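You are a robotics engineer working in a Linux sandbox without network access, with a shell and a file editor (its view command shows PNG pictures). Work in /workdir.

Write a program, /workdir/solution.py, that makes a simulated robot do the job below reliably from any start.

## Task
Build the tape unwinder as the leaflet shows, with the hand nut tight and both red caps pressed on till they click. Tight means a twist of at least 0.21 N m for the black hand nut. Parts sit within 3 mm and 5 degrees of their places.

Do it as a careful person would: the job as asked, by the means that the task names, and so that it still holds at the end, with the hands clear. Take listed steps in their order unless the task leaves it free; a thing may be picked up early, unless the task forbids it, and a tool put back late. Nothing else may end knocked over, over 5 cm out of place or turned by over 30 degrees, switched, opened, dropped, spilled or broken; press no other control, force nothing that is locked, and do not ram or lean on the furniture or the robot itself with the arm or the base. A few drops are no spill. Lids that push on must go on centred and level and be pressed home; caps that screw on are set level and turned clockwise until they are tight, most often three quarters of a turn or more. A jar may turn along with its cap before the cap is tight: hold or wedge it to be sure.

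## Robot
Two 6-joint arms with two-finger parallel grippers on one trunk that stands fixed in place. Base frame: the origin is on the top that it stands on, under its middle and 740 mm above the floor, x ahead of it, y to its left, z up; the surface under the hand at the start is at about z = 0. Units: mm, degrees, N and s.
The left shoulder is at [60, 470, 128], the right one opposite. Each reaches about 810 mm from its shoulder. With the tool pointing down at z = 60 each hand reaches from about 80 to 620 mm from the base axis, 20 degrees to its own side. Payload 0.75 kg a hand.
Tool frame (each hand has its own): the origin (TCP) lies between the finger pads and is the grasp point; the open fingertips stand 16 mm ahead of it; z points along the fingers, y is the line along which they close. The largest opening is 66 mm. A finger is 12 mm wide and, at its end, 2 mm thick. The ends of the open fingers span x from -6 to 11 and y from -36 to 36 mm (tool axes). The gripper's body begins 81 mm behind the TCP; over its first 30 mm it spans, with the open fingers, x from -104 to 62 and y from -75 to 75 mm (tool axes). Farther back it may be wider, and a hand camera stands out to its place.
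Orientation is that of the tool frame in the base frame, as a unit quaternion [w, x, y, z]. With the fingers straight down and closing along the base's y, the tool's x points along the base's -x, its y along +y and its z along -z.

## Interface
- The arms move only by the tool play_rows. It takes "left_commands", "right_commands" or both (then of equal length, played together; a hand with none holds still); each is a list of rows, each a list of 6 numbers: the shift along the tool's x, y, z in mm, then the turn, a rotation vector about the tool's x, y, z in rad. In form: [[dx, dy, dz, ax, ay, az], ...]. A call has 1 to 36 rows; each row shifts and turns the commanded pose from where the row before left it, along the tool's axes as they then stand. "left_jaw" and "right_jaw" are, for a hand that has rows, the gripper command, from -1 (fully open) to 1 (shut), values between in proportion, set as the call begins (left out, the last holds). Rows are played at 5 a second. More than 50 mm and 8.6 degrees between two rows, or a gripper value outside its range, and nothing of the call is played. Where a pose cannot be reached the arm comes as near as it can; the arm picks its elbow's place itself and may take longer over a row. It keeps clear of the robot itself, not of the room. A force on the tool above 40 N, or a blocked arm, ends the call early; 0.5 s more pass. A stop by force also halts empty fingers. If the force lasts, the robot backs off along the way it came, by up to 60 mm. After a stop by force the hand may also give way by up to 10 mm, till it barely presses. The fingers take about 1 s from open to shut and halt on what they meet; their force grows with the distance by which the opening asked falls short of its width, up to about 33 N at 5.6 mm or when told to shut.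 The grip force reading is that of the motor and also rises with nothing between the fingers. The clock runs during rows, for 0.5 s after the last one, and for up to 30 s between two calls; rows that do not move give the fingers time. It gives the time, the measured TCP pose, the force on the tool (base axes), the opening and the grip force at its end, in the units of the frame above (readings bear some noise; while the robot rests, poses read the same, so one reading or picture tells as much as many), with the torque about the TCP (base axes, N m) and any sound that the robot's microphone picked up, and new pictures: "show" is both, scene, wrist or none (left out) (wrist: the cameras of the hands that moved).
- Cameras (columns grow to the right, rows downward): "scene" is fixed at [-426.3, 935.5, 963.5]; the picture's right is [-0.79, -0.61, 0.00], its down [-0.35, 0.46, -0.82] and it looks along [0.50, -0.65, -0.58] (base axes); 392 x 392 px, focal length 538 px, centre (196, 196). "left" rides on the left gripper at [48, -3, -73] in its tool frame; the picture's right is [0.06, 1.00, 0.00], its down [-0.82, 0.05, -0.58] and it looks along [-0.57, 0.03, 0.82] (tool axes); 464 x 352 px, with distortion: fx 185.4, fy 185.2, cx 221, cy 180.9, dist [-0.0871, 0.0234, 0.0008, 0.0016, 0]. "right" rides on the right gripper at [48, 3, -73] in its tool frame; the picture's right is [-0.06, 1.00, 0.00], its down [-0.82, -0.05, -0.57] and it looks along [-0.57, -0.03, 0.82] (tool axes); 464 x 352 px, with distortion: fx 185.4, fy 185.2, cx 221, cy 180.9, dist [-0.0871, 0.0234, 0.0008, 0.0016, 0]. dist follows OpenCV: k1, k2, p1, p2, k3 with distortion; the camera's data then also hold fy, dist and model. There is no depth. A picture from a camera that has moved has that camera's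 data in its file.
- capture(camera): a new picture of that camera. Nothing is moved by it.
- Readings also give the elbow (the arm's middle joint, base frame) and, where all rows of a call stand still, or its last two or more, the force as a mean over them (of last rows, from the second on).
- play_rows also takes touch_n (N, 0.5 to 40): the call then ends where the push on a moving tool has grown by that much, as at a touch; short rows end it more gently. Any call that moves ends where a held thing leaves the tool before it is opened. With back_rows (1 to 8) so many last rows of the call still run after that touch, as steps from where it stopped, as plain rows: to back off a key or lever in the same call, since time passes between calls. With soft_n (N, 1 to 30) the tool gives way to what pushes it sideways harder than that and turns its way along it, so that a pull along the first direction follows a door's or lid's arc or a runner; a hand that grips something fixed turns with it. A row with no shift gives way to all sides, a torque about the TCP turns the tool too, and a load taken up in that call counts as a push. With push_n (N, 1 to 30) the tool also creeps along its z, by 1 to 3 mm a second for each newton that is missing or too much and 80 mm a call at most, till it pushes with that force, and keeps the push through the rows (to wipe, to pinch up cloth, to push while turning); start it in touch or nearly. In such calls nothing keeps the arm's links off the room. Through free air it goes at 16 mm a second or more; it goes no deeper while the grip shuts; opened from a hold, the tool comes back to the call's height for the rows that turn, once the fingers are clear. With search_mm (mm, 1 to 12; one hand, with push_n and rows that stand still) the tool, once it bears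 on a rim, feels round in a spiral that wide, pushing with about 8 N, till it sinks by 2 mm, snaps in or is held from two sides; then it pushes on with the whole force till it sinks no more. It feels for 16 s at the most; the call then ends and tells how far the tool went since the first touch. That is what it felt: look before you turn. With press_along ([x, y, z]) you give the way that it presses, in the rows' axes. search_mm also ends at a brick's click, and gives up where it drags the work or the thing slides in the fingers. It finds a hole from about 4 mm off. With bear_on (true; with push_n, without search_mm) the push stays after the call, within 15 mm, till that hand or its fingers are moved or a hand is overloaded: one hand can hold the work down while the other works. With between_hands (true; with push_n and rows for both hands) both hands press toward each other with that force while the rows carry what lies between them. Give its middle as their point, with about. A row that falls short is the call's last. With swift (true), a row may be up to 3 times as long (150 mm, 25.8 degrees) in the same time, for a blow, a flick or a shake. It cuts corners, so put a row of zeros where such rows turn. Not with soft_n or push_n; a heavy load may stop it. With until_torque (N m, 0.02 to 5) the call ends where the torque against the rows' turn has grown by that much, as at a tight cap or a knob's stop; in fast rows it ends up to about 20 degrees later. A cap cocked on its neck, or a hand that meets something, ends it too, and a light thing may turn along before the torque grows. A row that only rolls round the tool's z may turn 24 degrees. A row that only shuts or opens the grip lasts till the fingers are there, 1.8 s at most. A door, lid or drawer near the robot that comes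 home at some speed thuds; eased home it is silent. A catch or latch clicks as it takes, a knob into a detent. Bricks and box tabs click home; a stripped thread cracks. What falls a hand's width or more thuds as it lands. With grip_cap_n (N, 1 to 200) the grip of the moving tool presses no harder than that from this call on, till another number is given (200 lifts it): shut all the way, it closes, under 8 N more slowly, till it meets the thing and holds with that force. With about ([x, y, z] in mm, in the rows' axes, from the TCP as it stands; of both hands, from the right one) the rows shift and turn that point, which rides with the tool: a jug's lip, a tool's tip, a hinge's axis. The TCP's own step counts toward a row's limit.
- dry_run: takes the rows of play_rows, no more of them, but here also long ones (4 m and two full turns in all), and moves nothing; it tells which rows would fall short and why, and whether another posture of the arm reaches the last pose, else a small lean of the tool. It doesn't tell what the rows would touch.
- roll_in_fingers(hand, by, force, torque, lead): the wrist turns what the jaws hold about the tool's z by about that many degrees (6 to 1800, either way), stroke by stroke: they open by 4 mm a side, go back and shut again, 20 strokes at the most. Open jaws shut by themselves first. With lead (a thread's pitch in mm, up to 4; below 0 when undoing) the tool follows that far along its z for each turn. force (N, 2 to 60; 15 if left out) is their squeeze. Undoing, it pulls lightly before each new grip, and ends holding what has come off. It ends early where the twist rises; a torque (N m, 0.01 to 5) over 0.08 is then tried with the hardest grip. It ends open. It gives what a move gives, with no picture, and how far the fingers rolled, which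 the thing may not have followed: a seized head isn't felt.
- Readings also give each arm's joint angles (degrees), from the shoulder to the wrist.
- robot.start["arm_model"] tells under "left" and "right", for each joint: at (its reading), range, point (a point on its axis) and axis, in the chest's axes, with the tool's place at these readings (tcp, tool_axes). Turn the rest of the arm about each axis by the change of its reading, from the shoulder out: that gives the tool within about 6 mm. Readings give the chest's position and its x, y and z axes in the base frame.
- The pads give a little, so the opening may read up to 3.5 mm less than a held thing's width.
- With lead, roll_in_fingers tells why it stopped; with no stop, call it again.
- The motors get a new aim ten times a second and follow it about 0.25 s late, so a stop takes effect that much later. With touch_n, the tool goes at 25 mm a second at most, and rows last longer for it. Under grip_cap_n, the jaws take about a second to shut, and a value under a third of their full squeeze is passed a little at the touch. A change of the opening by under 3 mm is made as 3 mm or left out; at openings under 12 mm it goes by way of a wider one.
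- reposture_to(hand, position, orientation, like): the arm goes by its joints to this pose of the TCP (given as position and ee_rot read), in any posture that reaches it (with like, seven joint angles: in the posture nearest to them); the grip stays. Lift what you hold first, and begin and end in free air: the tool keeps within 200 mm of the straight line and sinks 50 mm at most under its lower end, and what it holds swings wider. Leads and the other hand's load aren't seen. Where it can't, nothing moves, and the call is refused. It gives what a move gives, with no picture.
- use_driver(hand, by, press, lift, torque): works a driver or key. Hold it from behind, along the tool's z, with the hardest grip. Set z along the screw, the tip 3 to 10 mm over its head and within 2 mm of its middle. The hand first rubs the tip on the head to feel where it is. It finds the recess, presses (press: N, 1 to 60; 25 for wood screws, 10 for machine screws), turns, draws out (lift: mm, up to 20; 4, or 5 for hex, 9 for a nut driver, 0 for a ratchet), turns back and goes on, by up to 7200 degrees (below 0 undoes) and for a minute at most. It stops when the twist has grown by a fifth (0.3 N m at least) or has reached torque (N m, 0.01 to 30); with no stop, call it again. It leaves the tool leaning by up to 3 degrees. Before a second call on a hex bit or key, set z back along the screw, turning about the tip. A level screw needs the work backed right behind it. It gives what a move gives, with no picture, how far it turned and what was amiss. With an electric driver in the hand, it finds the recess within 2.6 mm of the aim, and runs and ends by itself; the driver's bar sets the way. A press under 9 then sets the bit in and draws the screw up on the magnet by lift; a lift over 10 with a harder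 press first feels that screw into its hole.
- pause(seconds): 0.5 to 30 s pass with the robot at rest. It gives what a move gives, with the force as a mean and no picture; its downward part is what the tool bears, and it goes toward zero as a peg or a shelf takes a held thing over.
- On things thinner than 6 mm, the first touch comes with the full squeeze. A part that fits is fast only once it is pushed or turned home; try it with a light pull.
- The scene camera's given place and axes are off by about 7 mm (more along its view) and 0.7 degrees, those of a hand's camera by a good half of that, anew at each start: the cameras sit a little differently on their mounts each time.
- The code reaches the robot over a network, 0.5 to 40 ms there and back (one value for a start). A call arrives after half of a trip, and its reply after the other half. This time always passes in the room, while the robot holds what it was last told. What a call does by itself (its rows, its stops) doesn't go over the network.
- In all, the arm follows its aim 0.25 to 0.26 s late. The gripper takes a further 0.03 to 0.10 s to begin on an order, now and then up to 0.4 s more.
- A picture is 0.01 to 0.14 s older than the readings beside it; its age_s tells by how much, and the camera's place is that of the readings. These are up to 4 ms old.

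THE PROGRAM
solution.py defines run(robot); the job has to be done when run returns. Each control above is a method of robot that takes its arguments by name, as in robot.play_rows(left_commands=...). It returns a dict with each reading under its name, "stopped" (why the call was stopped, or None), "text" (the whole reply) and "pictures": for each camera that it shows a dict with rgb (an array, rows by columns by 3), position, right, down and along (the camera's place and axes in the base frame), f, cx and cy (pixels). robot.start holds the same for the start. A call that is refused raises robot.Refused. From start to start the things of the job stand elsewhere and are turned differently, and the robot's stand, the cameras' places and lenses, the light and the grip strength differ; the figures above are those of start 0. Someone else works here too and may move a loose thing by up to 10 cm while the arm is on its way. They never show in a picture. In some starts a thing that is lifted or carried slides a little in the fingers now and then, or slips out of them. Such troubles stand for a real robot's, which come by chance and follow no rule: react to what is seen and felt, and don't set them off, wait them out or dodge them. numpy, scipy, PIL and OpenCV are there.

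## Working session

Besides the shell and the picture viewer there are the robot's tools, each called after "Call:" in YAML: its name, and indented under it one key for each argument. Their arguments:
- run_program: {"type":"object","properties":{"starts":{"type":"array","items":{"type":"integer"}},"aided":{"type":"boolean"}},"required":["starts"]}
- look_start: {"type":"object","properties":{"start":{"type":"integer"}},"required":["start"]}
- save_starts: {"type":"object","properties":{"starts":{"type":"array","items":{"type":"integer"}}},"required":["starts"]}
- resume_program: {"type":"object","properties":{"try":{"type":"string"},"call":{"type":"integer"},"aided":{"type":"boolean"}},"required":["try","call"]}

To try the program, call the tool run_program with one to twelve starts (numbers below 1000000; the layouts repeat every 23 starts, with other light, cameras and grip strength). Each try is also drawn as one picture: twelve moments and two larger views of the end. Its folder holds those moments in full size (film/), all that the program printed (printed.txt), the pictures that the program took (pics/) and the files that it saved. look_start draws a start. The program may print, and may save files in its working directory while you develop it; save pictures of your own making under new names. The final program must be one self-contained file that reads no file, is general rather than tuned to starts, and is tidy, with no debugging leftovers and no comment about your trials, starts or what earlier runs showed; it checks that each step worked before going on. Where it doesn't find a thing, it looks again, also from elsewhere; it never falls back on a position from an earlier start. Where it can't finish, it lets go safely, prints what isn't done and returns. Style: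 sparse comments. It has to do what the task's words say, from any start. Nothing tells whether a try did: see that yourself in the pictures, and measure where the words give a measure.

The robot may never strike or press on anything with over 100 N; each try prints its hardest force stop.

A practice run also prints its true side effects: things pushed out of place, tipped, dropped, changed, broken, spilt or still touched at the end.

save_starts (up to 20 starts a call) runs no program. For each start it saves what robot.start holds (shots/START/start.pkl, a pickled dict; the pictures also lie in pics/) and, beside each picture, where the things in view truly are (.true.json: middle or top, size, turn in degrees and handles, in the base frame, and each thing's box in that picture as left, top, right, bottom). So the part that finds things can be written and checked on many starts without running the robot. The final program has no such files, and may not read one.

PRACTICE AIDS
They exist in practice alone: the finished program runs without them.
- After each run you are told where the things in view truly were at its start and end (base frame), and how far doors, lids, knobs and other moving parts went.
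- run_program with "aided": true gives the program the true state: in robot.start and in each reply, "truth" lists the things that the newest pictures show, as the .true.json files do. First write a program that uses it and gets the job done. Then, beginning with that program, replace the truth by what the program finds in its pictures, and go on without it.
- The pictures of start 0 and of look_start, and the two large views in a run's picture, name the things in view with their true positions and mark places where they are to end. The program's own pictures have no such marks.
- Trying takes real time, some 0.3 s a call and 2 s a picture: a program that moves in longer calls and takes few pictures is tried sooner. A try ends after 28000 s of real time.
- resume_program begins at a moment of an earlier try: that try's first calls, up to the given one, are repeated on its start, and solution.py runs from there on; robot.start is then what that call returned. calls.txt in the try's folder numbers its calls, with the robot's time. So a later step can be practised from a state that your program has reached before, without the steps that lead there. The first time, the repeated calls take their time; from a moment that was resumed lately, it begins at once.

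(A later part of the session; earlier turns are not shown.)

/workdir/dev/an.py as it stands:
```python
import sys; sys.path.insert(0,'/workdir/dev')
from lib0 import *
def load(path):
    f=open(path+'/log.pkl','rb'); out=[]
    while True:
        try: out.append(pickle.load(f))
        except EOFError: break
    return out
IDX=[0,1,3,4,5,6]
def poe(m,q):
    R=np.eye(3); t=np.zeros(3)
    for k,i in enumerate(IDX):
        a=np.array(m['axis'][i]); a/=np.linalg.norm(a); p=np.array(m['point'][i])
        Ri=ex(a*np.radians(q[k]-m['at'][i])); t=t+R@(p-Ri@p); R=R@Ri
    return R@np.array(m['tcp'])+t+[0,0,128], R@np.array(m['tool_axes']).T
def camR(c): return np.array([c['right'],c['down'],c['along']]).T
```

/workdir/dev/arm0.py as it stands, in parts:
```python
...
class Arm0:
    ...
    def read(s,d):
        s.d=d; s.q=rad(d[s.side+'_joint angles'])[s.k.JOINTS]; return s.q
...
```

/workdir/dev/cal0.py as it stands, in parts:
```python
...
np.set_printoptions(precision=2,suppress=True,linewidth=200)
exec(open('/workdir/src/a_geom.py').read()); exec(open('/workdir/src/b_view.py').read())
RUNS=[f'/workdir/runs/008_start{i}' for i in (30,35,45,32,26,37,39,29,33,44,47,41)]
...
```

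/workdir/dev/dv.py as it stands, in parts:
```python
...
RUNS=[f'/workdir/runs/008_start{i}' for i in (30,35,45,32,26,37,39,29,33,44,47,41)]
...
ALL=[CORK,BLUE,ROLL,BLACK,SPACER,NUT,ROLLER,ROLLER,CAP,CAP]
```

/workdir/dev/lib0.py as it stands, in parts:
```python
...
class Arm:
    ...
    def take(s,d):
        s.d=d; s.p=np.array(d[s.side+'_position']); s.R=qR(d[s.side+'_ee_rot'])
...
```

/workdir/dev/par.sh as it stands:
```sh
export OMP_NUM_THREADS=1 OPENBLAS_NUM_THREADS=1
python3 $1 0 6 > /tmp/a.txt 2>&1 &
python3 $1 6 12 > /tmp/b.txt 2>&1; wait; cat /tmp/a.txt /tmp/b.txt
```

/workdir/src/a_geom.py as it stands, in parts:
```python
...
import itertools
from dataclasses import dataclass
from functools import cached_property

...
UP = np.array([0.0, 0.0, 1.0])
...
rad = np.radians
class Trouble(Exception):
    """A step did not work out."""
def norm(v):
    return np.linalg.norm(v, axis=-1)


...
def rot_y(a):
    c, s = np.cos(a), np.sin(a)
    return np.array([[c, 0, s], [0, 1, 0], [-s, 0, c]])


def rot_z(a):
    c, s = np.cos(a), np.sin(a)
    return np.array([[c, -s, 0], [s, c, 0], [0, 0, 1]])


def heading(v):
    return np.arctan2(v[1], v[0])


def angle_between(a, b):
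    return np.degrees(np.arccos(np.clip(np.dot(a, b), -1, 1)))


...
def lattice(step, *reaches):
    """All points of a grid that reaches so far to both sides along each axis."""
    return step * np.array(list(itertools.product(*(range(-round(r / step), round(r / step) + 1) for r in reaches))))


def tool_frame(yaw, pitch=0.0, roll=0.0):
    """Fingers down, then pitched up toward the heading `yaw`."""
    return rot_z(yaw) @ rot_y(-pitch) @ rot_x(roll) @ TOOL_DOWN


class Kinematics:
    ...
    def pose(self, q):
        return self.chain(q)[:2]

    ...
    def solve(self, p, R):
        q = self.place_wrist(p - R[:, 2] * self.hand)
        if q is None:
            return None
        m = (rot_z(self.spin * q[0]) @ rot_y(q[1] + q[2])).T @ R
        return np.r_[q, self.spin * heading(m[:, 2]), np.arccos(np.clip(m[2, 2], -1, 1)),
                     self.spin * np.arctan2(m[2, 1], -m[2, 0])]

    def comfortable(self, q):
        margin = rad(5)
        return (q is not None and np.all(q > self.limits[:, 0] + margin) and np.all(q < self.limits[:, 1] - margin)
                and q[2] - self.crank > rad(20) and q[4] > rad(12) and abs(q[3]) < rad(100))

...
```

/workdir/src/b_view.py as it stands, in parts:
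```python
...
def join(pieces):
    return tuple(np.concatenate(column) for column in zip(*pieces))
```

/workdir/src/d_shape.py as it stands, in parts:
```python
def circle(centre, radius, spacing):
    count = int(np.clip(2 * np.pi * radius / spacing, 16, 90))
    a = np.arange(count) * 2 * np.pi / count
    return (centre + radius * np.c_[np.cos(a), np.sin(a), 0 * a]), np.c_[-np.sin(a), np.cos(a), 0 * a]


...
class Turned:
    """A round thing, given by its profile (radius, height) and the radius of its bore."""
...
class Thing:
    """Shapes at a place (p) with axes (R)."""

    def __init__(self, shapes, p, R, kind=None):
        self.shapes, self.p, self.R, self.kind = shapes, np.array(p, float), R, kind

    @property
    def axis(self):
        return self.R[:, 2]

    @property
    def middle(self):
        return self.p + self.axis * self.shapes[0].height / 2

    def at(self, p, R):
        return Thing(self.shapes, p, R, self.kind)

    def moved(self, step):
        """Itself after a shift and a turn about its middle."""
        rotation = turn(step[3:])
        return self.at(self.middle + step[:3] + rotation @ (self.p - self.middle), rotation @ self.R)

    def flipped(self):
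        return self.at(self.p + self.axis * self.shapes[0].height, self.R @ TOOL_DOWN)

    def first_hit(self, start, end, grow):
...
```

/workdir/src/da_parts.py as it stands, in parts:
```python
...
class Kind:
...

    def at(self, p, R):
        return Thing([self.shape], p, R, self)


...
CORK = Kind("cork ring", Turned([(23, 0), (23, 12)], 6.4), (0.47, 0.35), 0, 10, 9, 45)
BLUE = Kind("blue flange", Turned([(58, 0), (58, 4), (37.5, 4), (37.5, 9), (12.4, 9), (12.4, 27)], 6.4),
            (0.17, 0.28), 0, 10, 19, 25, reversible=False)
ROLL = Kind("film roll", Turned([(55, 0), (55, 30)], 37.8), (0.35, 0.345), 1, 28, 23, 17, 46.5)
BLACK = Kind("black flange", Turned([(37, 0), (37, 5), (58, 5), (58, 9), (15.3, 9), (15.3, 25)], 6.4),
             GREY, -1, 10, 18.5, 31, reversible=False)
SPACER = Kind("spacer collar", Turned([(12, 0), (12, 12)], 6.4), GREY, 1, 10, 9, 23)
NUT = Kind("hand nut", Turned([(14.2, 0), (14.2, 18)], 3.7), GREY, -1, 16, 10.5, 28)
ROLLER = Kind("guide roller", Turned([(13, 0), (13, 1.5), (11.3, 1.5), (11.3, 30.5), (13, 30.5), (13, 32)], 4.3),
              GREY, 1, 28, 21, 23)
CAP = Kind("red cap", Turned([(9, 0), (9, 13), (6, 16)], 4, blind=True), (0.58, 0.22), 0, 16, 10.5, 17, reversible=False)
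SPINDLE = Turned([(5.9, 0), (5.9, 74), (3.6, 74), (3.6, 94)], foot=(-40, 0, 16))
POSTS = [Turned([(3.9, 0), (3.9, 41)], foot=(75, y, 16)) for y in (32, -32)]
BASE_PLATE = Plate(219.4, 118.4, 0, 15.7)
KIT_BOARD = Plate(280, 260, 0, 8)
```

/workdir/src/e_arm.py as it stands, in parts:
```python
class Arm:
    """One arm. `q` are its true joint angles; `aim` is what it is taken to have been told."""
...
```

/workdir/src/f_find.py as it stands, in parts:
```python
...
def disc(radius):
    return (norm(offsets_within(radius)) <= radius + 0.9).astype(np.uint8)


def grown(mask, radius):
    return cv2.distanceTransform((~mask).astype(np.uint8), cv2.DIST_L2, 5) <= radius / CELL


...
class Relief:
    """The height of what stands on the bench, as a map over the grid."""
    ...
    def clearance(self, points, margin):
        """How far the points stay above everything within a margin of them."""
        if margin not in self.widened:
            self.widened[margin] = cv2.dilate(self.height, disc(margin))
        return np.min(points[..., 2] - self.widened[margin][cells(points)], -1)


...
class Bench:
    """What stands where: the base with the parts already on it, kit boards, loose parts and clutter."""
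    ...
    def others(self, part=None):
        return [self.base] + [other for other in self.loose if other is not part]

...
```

```bash
cd /workdir && df -h . | tail -1 && du -sh runs && ls runs/012_start0/pics | head -5 && head -3 runs/012_start0/calls.txt && python3 - <<'E'
import sys; sys.path.insert(0,'dev')
from an import load
L=load('runs/012_start0')
print(L[5][2].keys()); 
print({d['stopped'] for n,k,d in L if d.get('stopped')}); print([(i,d['heard']) for i,(n,k,d) in enumerate(L) if d.get('heard')])
L=load('runs/013_start0')
print({d['stopped'] for n,k,d in L if d.get('stopped')})
E
cut -c1-150 runs/013_start0/log.txt | awk 'NR<8 || NR>22' | head -50
```

```text
/dev/vda        252G  2.3G   79G   3% /
899M	runs
000_left.json
000_left.png
000_right.json
000_right.png
000_scene.json
1 1.7 s play_rows
2 4.3 s play_rows
3 7.0 s play_rows
dict_keys(['stopped', 'text', 'time', 'left_position', 'left_ee_rot', 'left_wrist_force', 'left_mean force', 'left_moment', 'left_grip_width', 'left_grip_force', 'left_joint angles', 'left_elbow', 'right_position', 'right_ee_rot', 'right_wrist_force', 'right_mean force', 'right_moment', 'right_grip_width', 'right_grip_force', 'right_joint angles', 'right_elbow', "left joints allow a turn about the tool's z of", 'chest position', 'chest axes', 'truth', 'pictures'])
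{'the arm has no room for the strokes', 'the force on the tool changed by as much as was asked; the commanded pose is now the measured one', 'the jaws are shut, and hold nothing'}
[(305, 'snap'), (341, 'snap')]
{'stopped in row 6 (right hand): the torque grew by the amount asked; the commanded pose is now the measured one'}
   start [  1.56   4.58 122.93] -0.6 F [ 6.4 14.4  3.6] M [-0.26, 0.13, -0.01] None 28.2 [] [([303.0, -33.0, 55.0], -91.0, 0), ([304.0, 7.0, 110.0], -
   open [  2.25   3.99 122.83] -0.6 F [4.9 8.6 1. ] M [0.05, 0.08, 0.01] None 42.2 [] [([303.0, -33.0, 55.0], -91.0, 0), ([304.0, 7.0, 110.0], -154.0,
   down [  1.09   0.67 124.42] 0.0 F [ 6.  13.7  2.6] M [-0.18, 0.17, 0.03] None 42.2 [] [([303.0, -33.0, 55.0], -91.0, 0), ([304.0, 7.0, 110.0], -154
   back [  2.21  -1.01 119.24] -149.6 F [ 9.4 17.7  1.6] M [-0.19, 0.17, -0.02] None 42.2 [] [([303.0, -33.0, 55.0], -91.0, 0), ([304.0, 7.0, 110.0], 
   grip [ -0.38   0.48 118.83] -149.6 F [ 9.4 19.   0.9] M [-0.35, 0.06, -0.07] None 28.6 [] [([303.0, -33.0, 55.0], -91.0, 0), ([304.0, 7.0, 110.0], 
   turn [ -0.98   0.68 119.43] 150.0 F [ 0.   1.4 -0.4] M [0.22, 0.05, 0.0] None 28.6 [] [([303.0, -33.0, 55.0], -91.0, 0), ([304.0, 7.0, 109.0], -92.
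   back [  0.61  -0.93 121.94] -149.5 F [-1.6 -2.2 -3.5] M [0.18, -0.2, -0.02] None 39.7 [] [([303.0, -33.0, 55.0], -91.0, 0), ([304.0, 7.0, 109.0], -
   grip [ -1.29   0.06 124.31] -149.5 F [-3.1 -4.9  0. ] M [0.33, -0.01, -0.02] None 28.6 [] [([303.0, -33.0, 55.0], -91.0, 0), ([304.0, 7.0, 104.0], 
   turn [ -1.19   0.06 124.3 ] 149.9 F [ 4.   6.  -0.4] M [-0.03, 0.14, 0.0] None 28.6 [] [([303.0, -33.0, 55.0], -91.0, 0), ([304.0, 7.0, 103.0], -77
   back [  0.8   -1.04 126.11] -149.7 F [-3.7 -6.9 -3. ] M [0.19, -0.14, -0.02] None 39.7 [] [([303.0, -33.0, 55.0], -91.0, 0), ([304.0, 7.0, 103.0], 
   grip [ -0.6    0.25 126.1 ] -149.6 F [4.2 8.1 1.8] M [-0.19, 0.2, 0.0] None 28.5 [] [([303.0, -33.0, 55.0], -91.0, 0), ([304.0, 7.0, 103.0], -76.0,
   turn [ -0.6   -0.85 125.6 ] -45.7 F [0.3 3.  1.7] M [-0.19, 0.08, -0.1] stopped in row 6 (right hand): the torque grew by the amount asked; the com
   grip [ -0.59  -0.85 125.61] -45.9 F [2.5 5.1 3.1] M [-0.24, 0.28, -0.15] None 28.0 [] [([303.0, -33.0, 55.0], -91.0, 0), ([304.0, 7.0, 103.0], -144
   tight [ -0.59  -0.85 125.61] -45.9 F [3.1 5.4 2.9] M [-0.14, 0.16, 0.08] None 28.0 [] [([303.0, -33.0, 55.0], -91.0, 0), ([304.0, 7.0, 103.0], -144
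   tight [ -0.59  -0.85 125.61] -44.9 F [-3.2 -4.1  0.5] M [0.13, -0.34, 0.18] None 28.0 [] [([303.0, -33.0, 55.0], -91.0, 0), ([304.0, 7.0, 103.0], -
   tight [ -0.69  -0.85 125.61] -43.5 F [ -7.6 -13.4  -0.1] M [0.36, -0.22, 0.16] None 28.0 [] [([303.0, -33.0, 55.0], -91.0, 0), ([304.0, 7.0, 103.0]
   tight [ -0.69  -0.75 125.61] -41.9 F [2.3 4.  3.2] M [-0.17, 0.32, 0.16] None 28.0 [] [([303.0, -33.0, 55.0], -91.0, 0), ([304.0, 7.0, 103.0], -147
   tight [ -0.69  -0.75 125.61] -40.3 F [-1.5 -5.3  0.7] M [0.11, -0.25, 0.2] None 28.0 [] [([303.0, -33.0, 55.0], -91.0, 0), ([304.0, 7.0, 103.0], -1
   tight [ -0.69  -0.75 125.61] -38.6 F [4.  6.9 3.6] M [-0.23, 0.28, 0.2] None 28.0 [] [([303.0, -33.0, 55.0], -91.0, 0), ([304.0, 7.0, 103.0], -150.
   tight [ -0.79  -0.75 125.61] -37.4 F [-1.8 -5.   0.4] M [0.06, -0.23, 0.2] None 28.0 [] [([303.0, -33.0, 55.0], -91.0, 0), ([304.0, 7.0, 103.0], -1
   tight [ -0.79  -0.75 125.61] -36.2 F [ -6.8 -13.   -1.5] M [0.31, -0.1, 0.21] None 28.0 [] [([303.0, -33.0, 55.0], -91.0, 0), ([304.0, 7.0, 103.0],
   tight [ -0.79  -0.65 125.61] -34.5 F [ -6.8 -13.6  -0.6] M [0.29, -0.03, 0.22] None 28.0 [] [([303.0, -33.0, 55.0], -91.0, 0), ([304.0, 7.0, 103.0]
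   tight [ -0.79  -0.65 125.61] -33.1 F [-5.1 -9.8  0.5] M [0.31, -0.12, 0.24] None 28.0 [] [([303.0, -33.0, 55.0], -91.0, 0), ([304.0, 7.0, 103.0], -
   tight [ -0.79  -0.55 125.61] -32.0 F [-0.2  0.5  0.5] M [-0.08, -0.17, 0.26] None 28.0 [] [([303.0, -33.0, 55.0], -91.0, 0), ([304.0, 7.0, 103.0], 
   tight [ -0.89  -0.45 125.61] -30.4 F [-3.5 -8.5  0.3] M [0.2, -0.28, 0.24] None 28.0 [] [([303.0, -33.0, 55.0], -91.0, 0), ([304.0, 7.0, 103.0], -1
   tight [ -0.89  -0.55 125.6 ] -28.8 F [ -6.7 -13.7  -1.4] M [0.37, -0.12, 0.27] None 28.0 [] [([303.0, -33.0, 55.0], -91.0, 0), ([304.0, 7.0, 103.0]
   tight [ -0.89  -0.45 125.61] -27.7 F [-0.1  0.4  0. ] M [-0.08, -0.16, 0.23] None 28.0 [] [([303.0, -33.0, 55.0], -91.0, 0), ([304.0, 7.0, 103.0], 
   tight [ -0.89  -0.45 125.61] -25.9 F [-4.4 -9.6  0.5] M [0.33, -0.11, 0.29] None 28.0 [] [([303.0, -33.0, 55.0], -91.0, 0), ([304.0, 7.0, 103.0], -
   tight [ -0.89  -0.45 125.51] -24.5 F [-4.3 -9.7  0.2] M [0.27, -0.14, 0.3] None 28.0 [] [([303.0, -33.0, 55.0], -91.0, 0), ([304.0, 7.0, 103.0], -1
   tight [ -0.89  -0.35 125.61] -23.5 F [-0.2  0.1  1.2] M [-0.14, -0.12, 0.3] None 28.0 [] [([303.0, -33.0, 55.0], -91.0, 0), ([304.0, 7.0, 103.0], -
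   tight [ -0.89  -0.55 125.51] -21.7 F [ -5.9 -14.7  -0.6] M [0.33, -0.09, 0.29] None 28.0 [] [([303.0, -33.0, 55.0], -91.0, 0), ([304.0, 7.0, 103.0]
   tight [ -0.99  -0.35 125.51] -19.9 F [ -6.7 -13.8  -0.8] M [0.32, -0.02, 0.28] None 28.0 [] [([303.0, -33.0, 55.0], -91.0, 0), ([304.0, 7.0, 103.0]
   tight [ -0.89  -0.35 125.61] -19.0 F [ 0.8  1.4 -0.6] M [-0.11, -0.19, 0.31] None 28.0 [] [([303.0, -33.0, 55.0], -91.0, 0), ([304.0, 7.0, 103.0], 
   tight [ -0.99  -0.35 125.51] -17.2 F [-4.3 -8.1  0.8] M [0.34, 0.02, 0.31] None 28.0 [] [([303.0, -33.0, 55.0], -91.0, 0), ([304.0, 7.0, 103.0], -1
   tight [ -0.89  -0.45 125.61] -15.9 F [1.5 1.9 1.2] M [-0.19, -0.13, 0.35] None 28.0 [] [([303.0, -33.0, 55.0], -91.0, 0), ([304.0, 7.0, 103.0], -16
   tight [ -0.99  -0.55 125.51] -14.5 F [-4.5 -8.7 -0.4] M [0.35, -0.03, 0.31] None 28.0 [] [([303.0, -33.0, 55.0], -91.0, 0), ([304.0, 7.0, 103.0], -
   tight [ -0.99  -0.35 125.51] -13.1 F [-3.1 -5.8 -0.2] M [0.16, -0.29, 0.37] None 28.0 [] [([303.0, -33.0, 55.0], -91.0, 0), ([304.0, 7.0, 103.0], -
   tight [ -0.99  -0.35 125.5 ] -11.6 F [5.4 9.1 3. ] M [-0.29, -0.09, 0.37] None 28.0 [] [([303.0, -33.0, 55.0], -91.0, 0), ([304.0, 7.0, 103.0], -16
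   tight [ -1.09  -0.55 125.51] -10.0 F [-3.3 -9.1 -0.4] M [0.14, -0.28, 0.36] None 28.0 [] [([303.0, -33.0, 55.0], -91.0, 0), ([304.0, 7.0, 103.0], -
   tight [ -0.99  -0.55 125.5 ] -8.9 F [-3.4 -7.8  0.5] M [0.17, -0.32, 0.35] None 28.0 [] [([303.0, -33.0, 55.0], -91.0, 0), ([304.0, 7.0, 103.0], -1
   tight [ -0.99  -0.45 125.51] -7.3 F [ 6.4 12.8  5.9] M [-0.3, -0.06, 0.37] None 28.0 [] [([303.0, -33.0, 55.0], -91.0, 0), ([304.0, 7.0, 103.0], -1
   tight [ -1.39  -0.65 125.41] -5.3 F [-0.2 -0.8 -0.4] M [0.23, -0.12, 0.33] None 27.8 [] [([303.0, -33.0, 55.0], -91.0, 0), ([304.0, 7.0, 103.0], -1
   tight [ -1.29  -0.45 125.51] -4.0 F [-2.1 -2.9 -0.3] M [0.06, -0.34, 0.27] None 27.8 [] [([303.0, -33.0, 55.0], -91.0, 0), ([304.0, 7.0, 103.0], -1
   open [ -1.69  -0.65 125.81] -1.6 F [0.6 1.3 0.4] M [-0.32, 0.0, -0.04] None 39.8 [] [([303.0, -33.0, 55.0], -91.0, 0), ([304.0, 7.0, 103.0], -173.0
```

```bash
cd /workdir && cat > src/g_plan.py <<'E'


PAD = np.array([2.0, 0.0, 11.0])
SHUT_TIPS = np.array([3.0, 0.0, 17.0])


def finger_points(opening):
    """Points on the outside of both fingers (tool axes)."""
    sections = [(17, -1.5, 8, 2), (10, -4, 9.5, 4), (2, -7, 11, 7.5), (-8, -10.5, 13, 12), (-20, -15, 15.5, 18),
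                (-36, -21, 18.5, 26), (-55, -28, 22, 32)]
    return np.array([[x, side * (opening / 2 + y), z] for z, far, near, thickness in sections for side in (1, -1)
                     for x in np.linspace(far, near, 3) for y in (0, thickness)])


BODY = np.vstack([lattice(15.0, 75, 75, 0) * [1.107, 1, 1] + [-21, 0, -81],
                  lattice(15.0, 75, 75, 0) * [1.107, 1, 1] + [-21, 0, -111],
                  [[x, y, z] for x, z in ((65, -61), (78, -80)) for y in (-21, -7, 7, 21)],
                  *(circle(-UP * back, 60, 15)[0] for back in (150, 200, 240))])


def tool_poses(thing, hold, step=15):
    """The tool's poses all round a thing's axis, when it holds the thing as `hold` says (tool axes)."""
    frame = rot_z(heading(thing.axis)) @ rot_y(np.arccos(np.clip(thing.axis[2], -1, 1)))
    for spin in rad(np.arange(0, 360, step)):
        R = frame @ rot_z(spin) @ hold.R.T
        yield thing.p - R @ hold.p, R


def pose_cost(arm, p, R, fingers, relief, rise):
    """How awkward and how tight a pose is; infinite if the arm cannot come down to it."""
    if R[2, 2] > -0.5:
        return np.inf
    joints = [arm.kin.solve(p + UP * height, R) for height in (0, rise)]
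    if not all(arm.kin.comfortable(q) for q in joints):
        return np.inf
    fingers, body = p + fingers @ R.T, p + BODY @ R.T
    room = relief.clearance(fingers, 2)
    if room < -3 or relief.clearance(body, 8) < 2:
        return np.inf
    return (angle_between(R[:, 2], -UP) / 30 + 4 * abs(R[2, 1]) + abs(joints[0][5]) / 5 + abs(joints[0][3]) / 2
            + max(0, rad(35) + arm.kin.crank - joints[1][2]) * 3
            + 0.3 * max(0, 1 - room) + np.clip(-relief.clearance(fingers, 6) / 5, 0, 0.6)
            + 0.4 * (relief.clearance(body, 20) < 2))


def best_pose(arm, thing, hold, opening, relief, rise):
    fingers = finger_points(opening)
    return min(((pose_cost(arm, p, R, fingers, relief, rise), p, R) for p, R in tool_poses(thing, hold)),
               key=lambda entry: entry[0])


def holds(kind, pitches):
    """Ways to hold a part (tool axes), each with a cost."""
    for pitch, shallow, side in itertools.product(pitches, (0, 2.5, 5), (1, -1)[:1 + bool(kind.grip_offset)]):
        R = tool_frame(0, rad(pitch)).T
        grip = UP * kind.grip_height + [0, side * kind.grip_offset, 0]
        yield min(abs(pitch), 45) / 30 + shallow / 5, kind.at(PAD + UP * shallow - R @ grip, R)


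@dataclass
class Move:
    cost: float
    arm: Arm = None
    part: Thing = None
    hold: Thing = None
    pose: tuple = None
    goal: Thing = None


def plan_move(arms, part, goals, relief, rise, limit=np.inf):
    """The easiest way for one arm to take a part to one of the goals, which it must reach from `rise` above."""
    kind, best = part.kind, Move(limit)
    pitches = [0, 15, -15, 30, -30, 45, -40, 52] + ([] if goals[0].axis[2] > 0.5 else [90, -90, 135, -135])
    ends = [part, part.flipped()] if kind.reversible and part.axis[2] < 0.5 else [part]
    for (cost, hold), arm, end in itertools.product(holds(kind, pitches), arms, ends):
        if cost >= best.cost or norm((part.p - arm.kin.shoulder)[:2]) > 820:
            continue
        pick_cost, p, R = best_pose(arm, end, hold, kind.opening, relief, 35)
        for goal in goals:
            if cost + pick_cost < best.cost:
                total = cost + pick_cost + best_pose(arm, goal, hold, kind.release, relief, rise)[0]
                if total < best.cost:
                    best = Move(total, arm, end, hold, (p, R), goal)
    return best


def free_spots(bench, relief, radius, cost, count):
    """Level places with room for a part, the cheapest first."""
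    barred = ~bench.top | (bench.clutter > 0) | (Relief(bench.others()).height > 0)
    around = disc(radius + 10)
    level = cv2.dilate(relief.height, around) - cv2.erode(relief.height, around) < 1
    spots = (GRID + np.multiply.outer(relief.height, UP))[level & ~grown(barred, radius + 20) & (GRID[..., 0] > 60)]
    spots = spots[np.argsort(cost(spots))]
    chosen = []
    while len(spots) and len(chosen) < count:
        chosen.append(spots[0])
        spots = spots[norm(spots - spots[0]) > 50]
    return chosen


def plan_fitting(arms, bench, part, seat, rise):
    """The move that takes a part to its seat, or else one that sets it down where it is easier to take."""
    kind, relief = part.kind, bench.relief(without=part)
    direct = plan_move(arms, part, [seat], relief, rise)
    if direct.cost < 4:
        return direct
    giver, taker = (min(arms, key=lambda arm: norm(arm.kin.shoulder - p)) for p in (part.p, seat.p))
    spots = free_spots(bench, relief, kind.shape.radius, lambda spots: sum(
        (norm((spots - arm.kin.shoulder)[:, :2]) - 380) ** 2 for arm in (giver, taker)), 8)
    best = direct
    for spot in spots:
        standing = kind.at(spot, np.eye(3))
        onward = plan_move(arms, standing, [seat], relief, rise, best.cost - 1).cost + 1
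        move = plan_move(arms, part, [standing], relief, 35, best.cost - onward)
        if move.arm:
            best = replace(move, cost=move.cost + onward)
    if not best.arm and part.axis[2] < 0.5 and kind.shape.radius < 30:
        lying = [rot_z(heading(giver.kin.shoulder - spot)) @ rot_y(np.pi / 2) for spot in spots]
        goals = [kind.at(spot + UP * kind.shape.radius - R[:, 2] * kind.shape.height / 2, R) for spot, R in zip(spots, lying)]
        best = plan_move(arms, part, goals, relief, 35) if goals else best
    if not best.arm:
        raise Trouble(f"there is no way to take the {kind.name}")
    return best


def viewing_pose(arm, point, swing, pitch, relief):
    """Joint angles from which the hand's camera looks at a point, as nearly as wished; None if there are none."""
    hand = np.vstack([finger_points(66), BODY])
    ways = itertools.product((0, 15, -15, 30, -30, 50, -50), (0, 15, 30, 45), (0, 15, 30, 50, 75, 110))
    for more_swing, more_pitch, back in sorted(ways, key=lambda way: abs(way[0]) + 1.5 * way[1] + way[2]):
        R = tool_frame(heading(point - arm.kin.shoulder) + rad(swing + more_swing), rad(pitch + more_pitch))
        p = point - R @ [-40 - back / 2, 0, 68 + back]
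        q = arm.kin.solve(p, R)
        if arm.kin.comfortable(q) and relief.clearance(p + hand @ R.T, 20) > 15 and p[2] > 70:
            return q
    return None
E
python3 - <<'E'
s=open('src/da_parts.py').read()
s=s.replace('''    def at(self, p, R):
        return Thing([self.shape], p, R, self)
''','''    @property
    def opening(self):
        return self.grip_width + 17

    @property
    def release(self):
        """A finger inside the roll has little room beside the spindle."""
        return self.grip_width + 7 if self.grip_offset else self.opening

    def at(self, p, R):
        return Thing([self.shape], p, R, self)
''')
open('src/da_parts.py','w').write(s)
s=open('src/a_geom.py').read()
s=s.replace("import dataclass\n","import dataclass, replace\n")
open('src/a_geom.py','w').write(s)
E
cat > dev/t_plan.py <<'E'
exec(open('/workdir/dev/dv.py').read())
import json
STEPS_=[(CORK,SPINDLE,16),(BLUE,SPINDLE,28),(ROLL,SPINDLE,32),(BLACK,SPINDLE,57),(SPACER,SPINDLE,82),(NUT,SPINDLE,94),(ROLLER,POSTS[0],16),(ROLLER,POSTS[1],16),(CAP,POSTS[0],48.5),(CAP,POSTS[1],48.5)]
for run in RUNS[int(sys.argv[1]):int(sys.argv[2])]:
    class R0: start=load(run)[0][2]
    arms=[Arm(R0,s) for s in ('left','right')]
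    B=Bench.__new__(Bench); B.top,B.clutter,B.cloud,b,bo,lo=pickle.load(open(run+'/bench.pkl','rb'))
    B.base=Thing([BASE_PLATE,SPINDLE,*POSTS],*b); B.boards=[Thing([KIT_BOARD],*x) for x in bo]; B.loose=[next(k for k in ALL if k.name==n).at(p,R) for n,p,R in lo]
    out=[]; t0=time.time()
    for kind,pin,z in STEPS_:
        part=next(p for p in B.loose if p.kind is kind); seat=kind.at(B.base.p+B.base.R@np.r_[pin.foot[:2],z],np.eye(3)); o=kind.name.split()[kind.name[:3] in ('red','han','gui')]
        arm=min(arms,key=lambda a:norm(a.kin.shoulder-part.p)); rl=B.relief()
        if any(viewing_pose(arm,part.middle,s,p,rl) is None for s,p in ((-65,0),(65,0),(0,15))): o+=' NOVIEW'
        for k in range(3):
            try: m=plan_fitting(arms,B,part,seat,pin.height+16+10-z)
            except Trouble as e: o+=' FAIL'; break
            o+=f" {m.arm.side[0]}{m.cost:.1f}"+(f"/p{angle_between(m.hold.axis,-UP):.0f}" if m.hold.axis[2]>-.99 else '')+(f"/t{angle_between(m.pose[1][:,2],-UP):.0f}" if m.pose[1][2,2]>-.99 else '')
            B.loose.remove(part)
            if m.goal is seat: break
            part=m.goal; B.loose.append(part); o+=f'>{tuple(map(int,part.p))}'
        B.base.shapes.append(Turned(kind.shape.profile,kind.shape.bore,np.r_[pin.foot[:2],z],kind.shape.blind)); out.append(o)
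    print(run[-7:],f'{time.time()-t0:.0f}s',' | '.join(out))
E
bash dev/par.sh dev/t_plan.py
```

```text
start30 4s cork l0.0 | blue l0.0 | film l0.5 | black r2.2/p15/t15 | spacer l0.6 | nut r1.7/p15/t15 | roller r0.1 | roller r5.5/p40/t48 | cap r0.0 | cap r0.0
start35 4s cork l0.0 | blue l0.5 | film l0.6 | black r2.9/p30/t18 | spacer l0.0 | nut l1.6/p15/t15 | roller r0.0 | roller r6.0/p40/t48 | cap r0.0 | cap r5.6/p52/t23
start45 3s cork l0.0 | blue l0.0 | film l0.6 | black r1.6/p15/t15 | spacer r1.6/p15/t15 | nut r2.8/p15/t34 | roller r0.0 | roller r0.0 | cap r0.0 | cap r0.0
start32 3s cork l0.0 | blue l0.0 | film l0.0 | black r1.6/p15/t15 | spacer l0.0 | nut l1.8/p15/t15 | roller r0.0 | roller r6.0/p40/t49 | cap r0.0 | cap r0.0
start26 3s cork l0.0 | blue l0.0 | film l0.0 | black r0.6 | spacer l1.9/p15/t9 | nut r0.5 | roller r0.7 | roller r0.0 | cap r0.0 | cap r0.0
start37 3s cork l1.0/t11 | blue l0.0 | film l0.3 | black r2.9/p15/t15 | spacer l0.0 | nut r2.3/p15/t15 | roller r0.0 | roller l0.1 | cap r0.0 | cap r0.2
start39 3s cork l1.9/p15/t15 | blue l1.5/p15/t15 | film l1.0 | black r0.7/t13 | spacer l1.5/p15/t15 | nut r0.0 | roller r0.0 | roller r0.0 | cap r0.1 | cap r0.0
start29 3s cork l0.0 | blue l0.0 | film l0.1 | black r1.6/p15/t15 | spacer l0.0 | nut r1.7/p15/t15 | roller r0.0 | roller r0.0 | cap r0.0 | cap r3.4/p15/t34
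start33 3s cork l0.0 | blue l0.0 | film l0.0 | black r1.6/p15/t15 | spacer l0.0 | nut l1.6/p15/t15 | roller r0.0 | roller r0.0 | cap r2.5/p15/t21 | cap r0.0
start44 4s cork r1.7/p15/t15 | blue l1.6/p15/t15 | film l0.9 | black r0.0 | spacer l1.5/p15/t15 | nut r0.0 | roller r0.0 | roller r5.3/p40/t48 | cap r0.1 | cap r0.0
start47 3s cork l0.0 | blue l0.0 | film l0.1 | black r3.2/p30/t30 | spacer l0.0 | nut l1.5/p15/t15 | roller l0.1 | roller r0.0 | cap r0.0 | cap r0.0
start41 3s cork l0.0 | blue l0.0 | film l0.0 | black r1.6/p15/t15 | spacer l0.0 | nut r1.6/p15/t15 | roller r0.0 | roller r6.2/p52/t38 | cap r0.0 | cap r0.0
```

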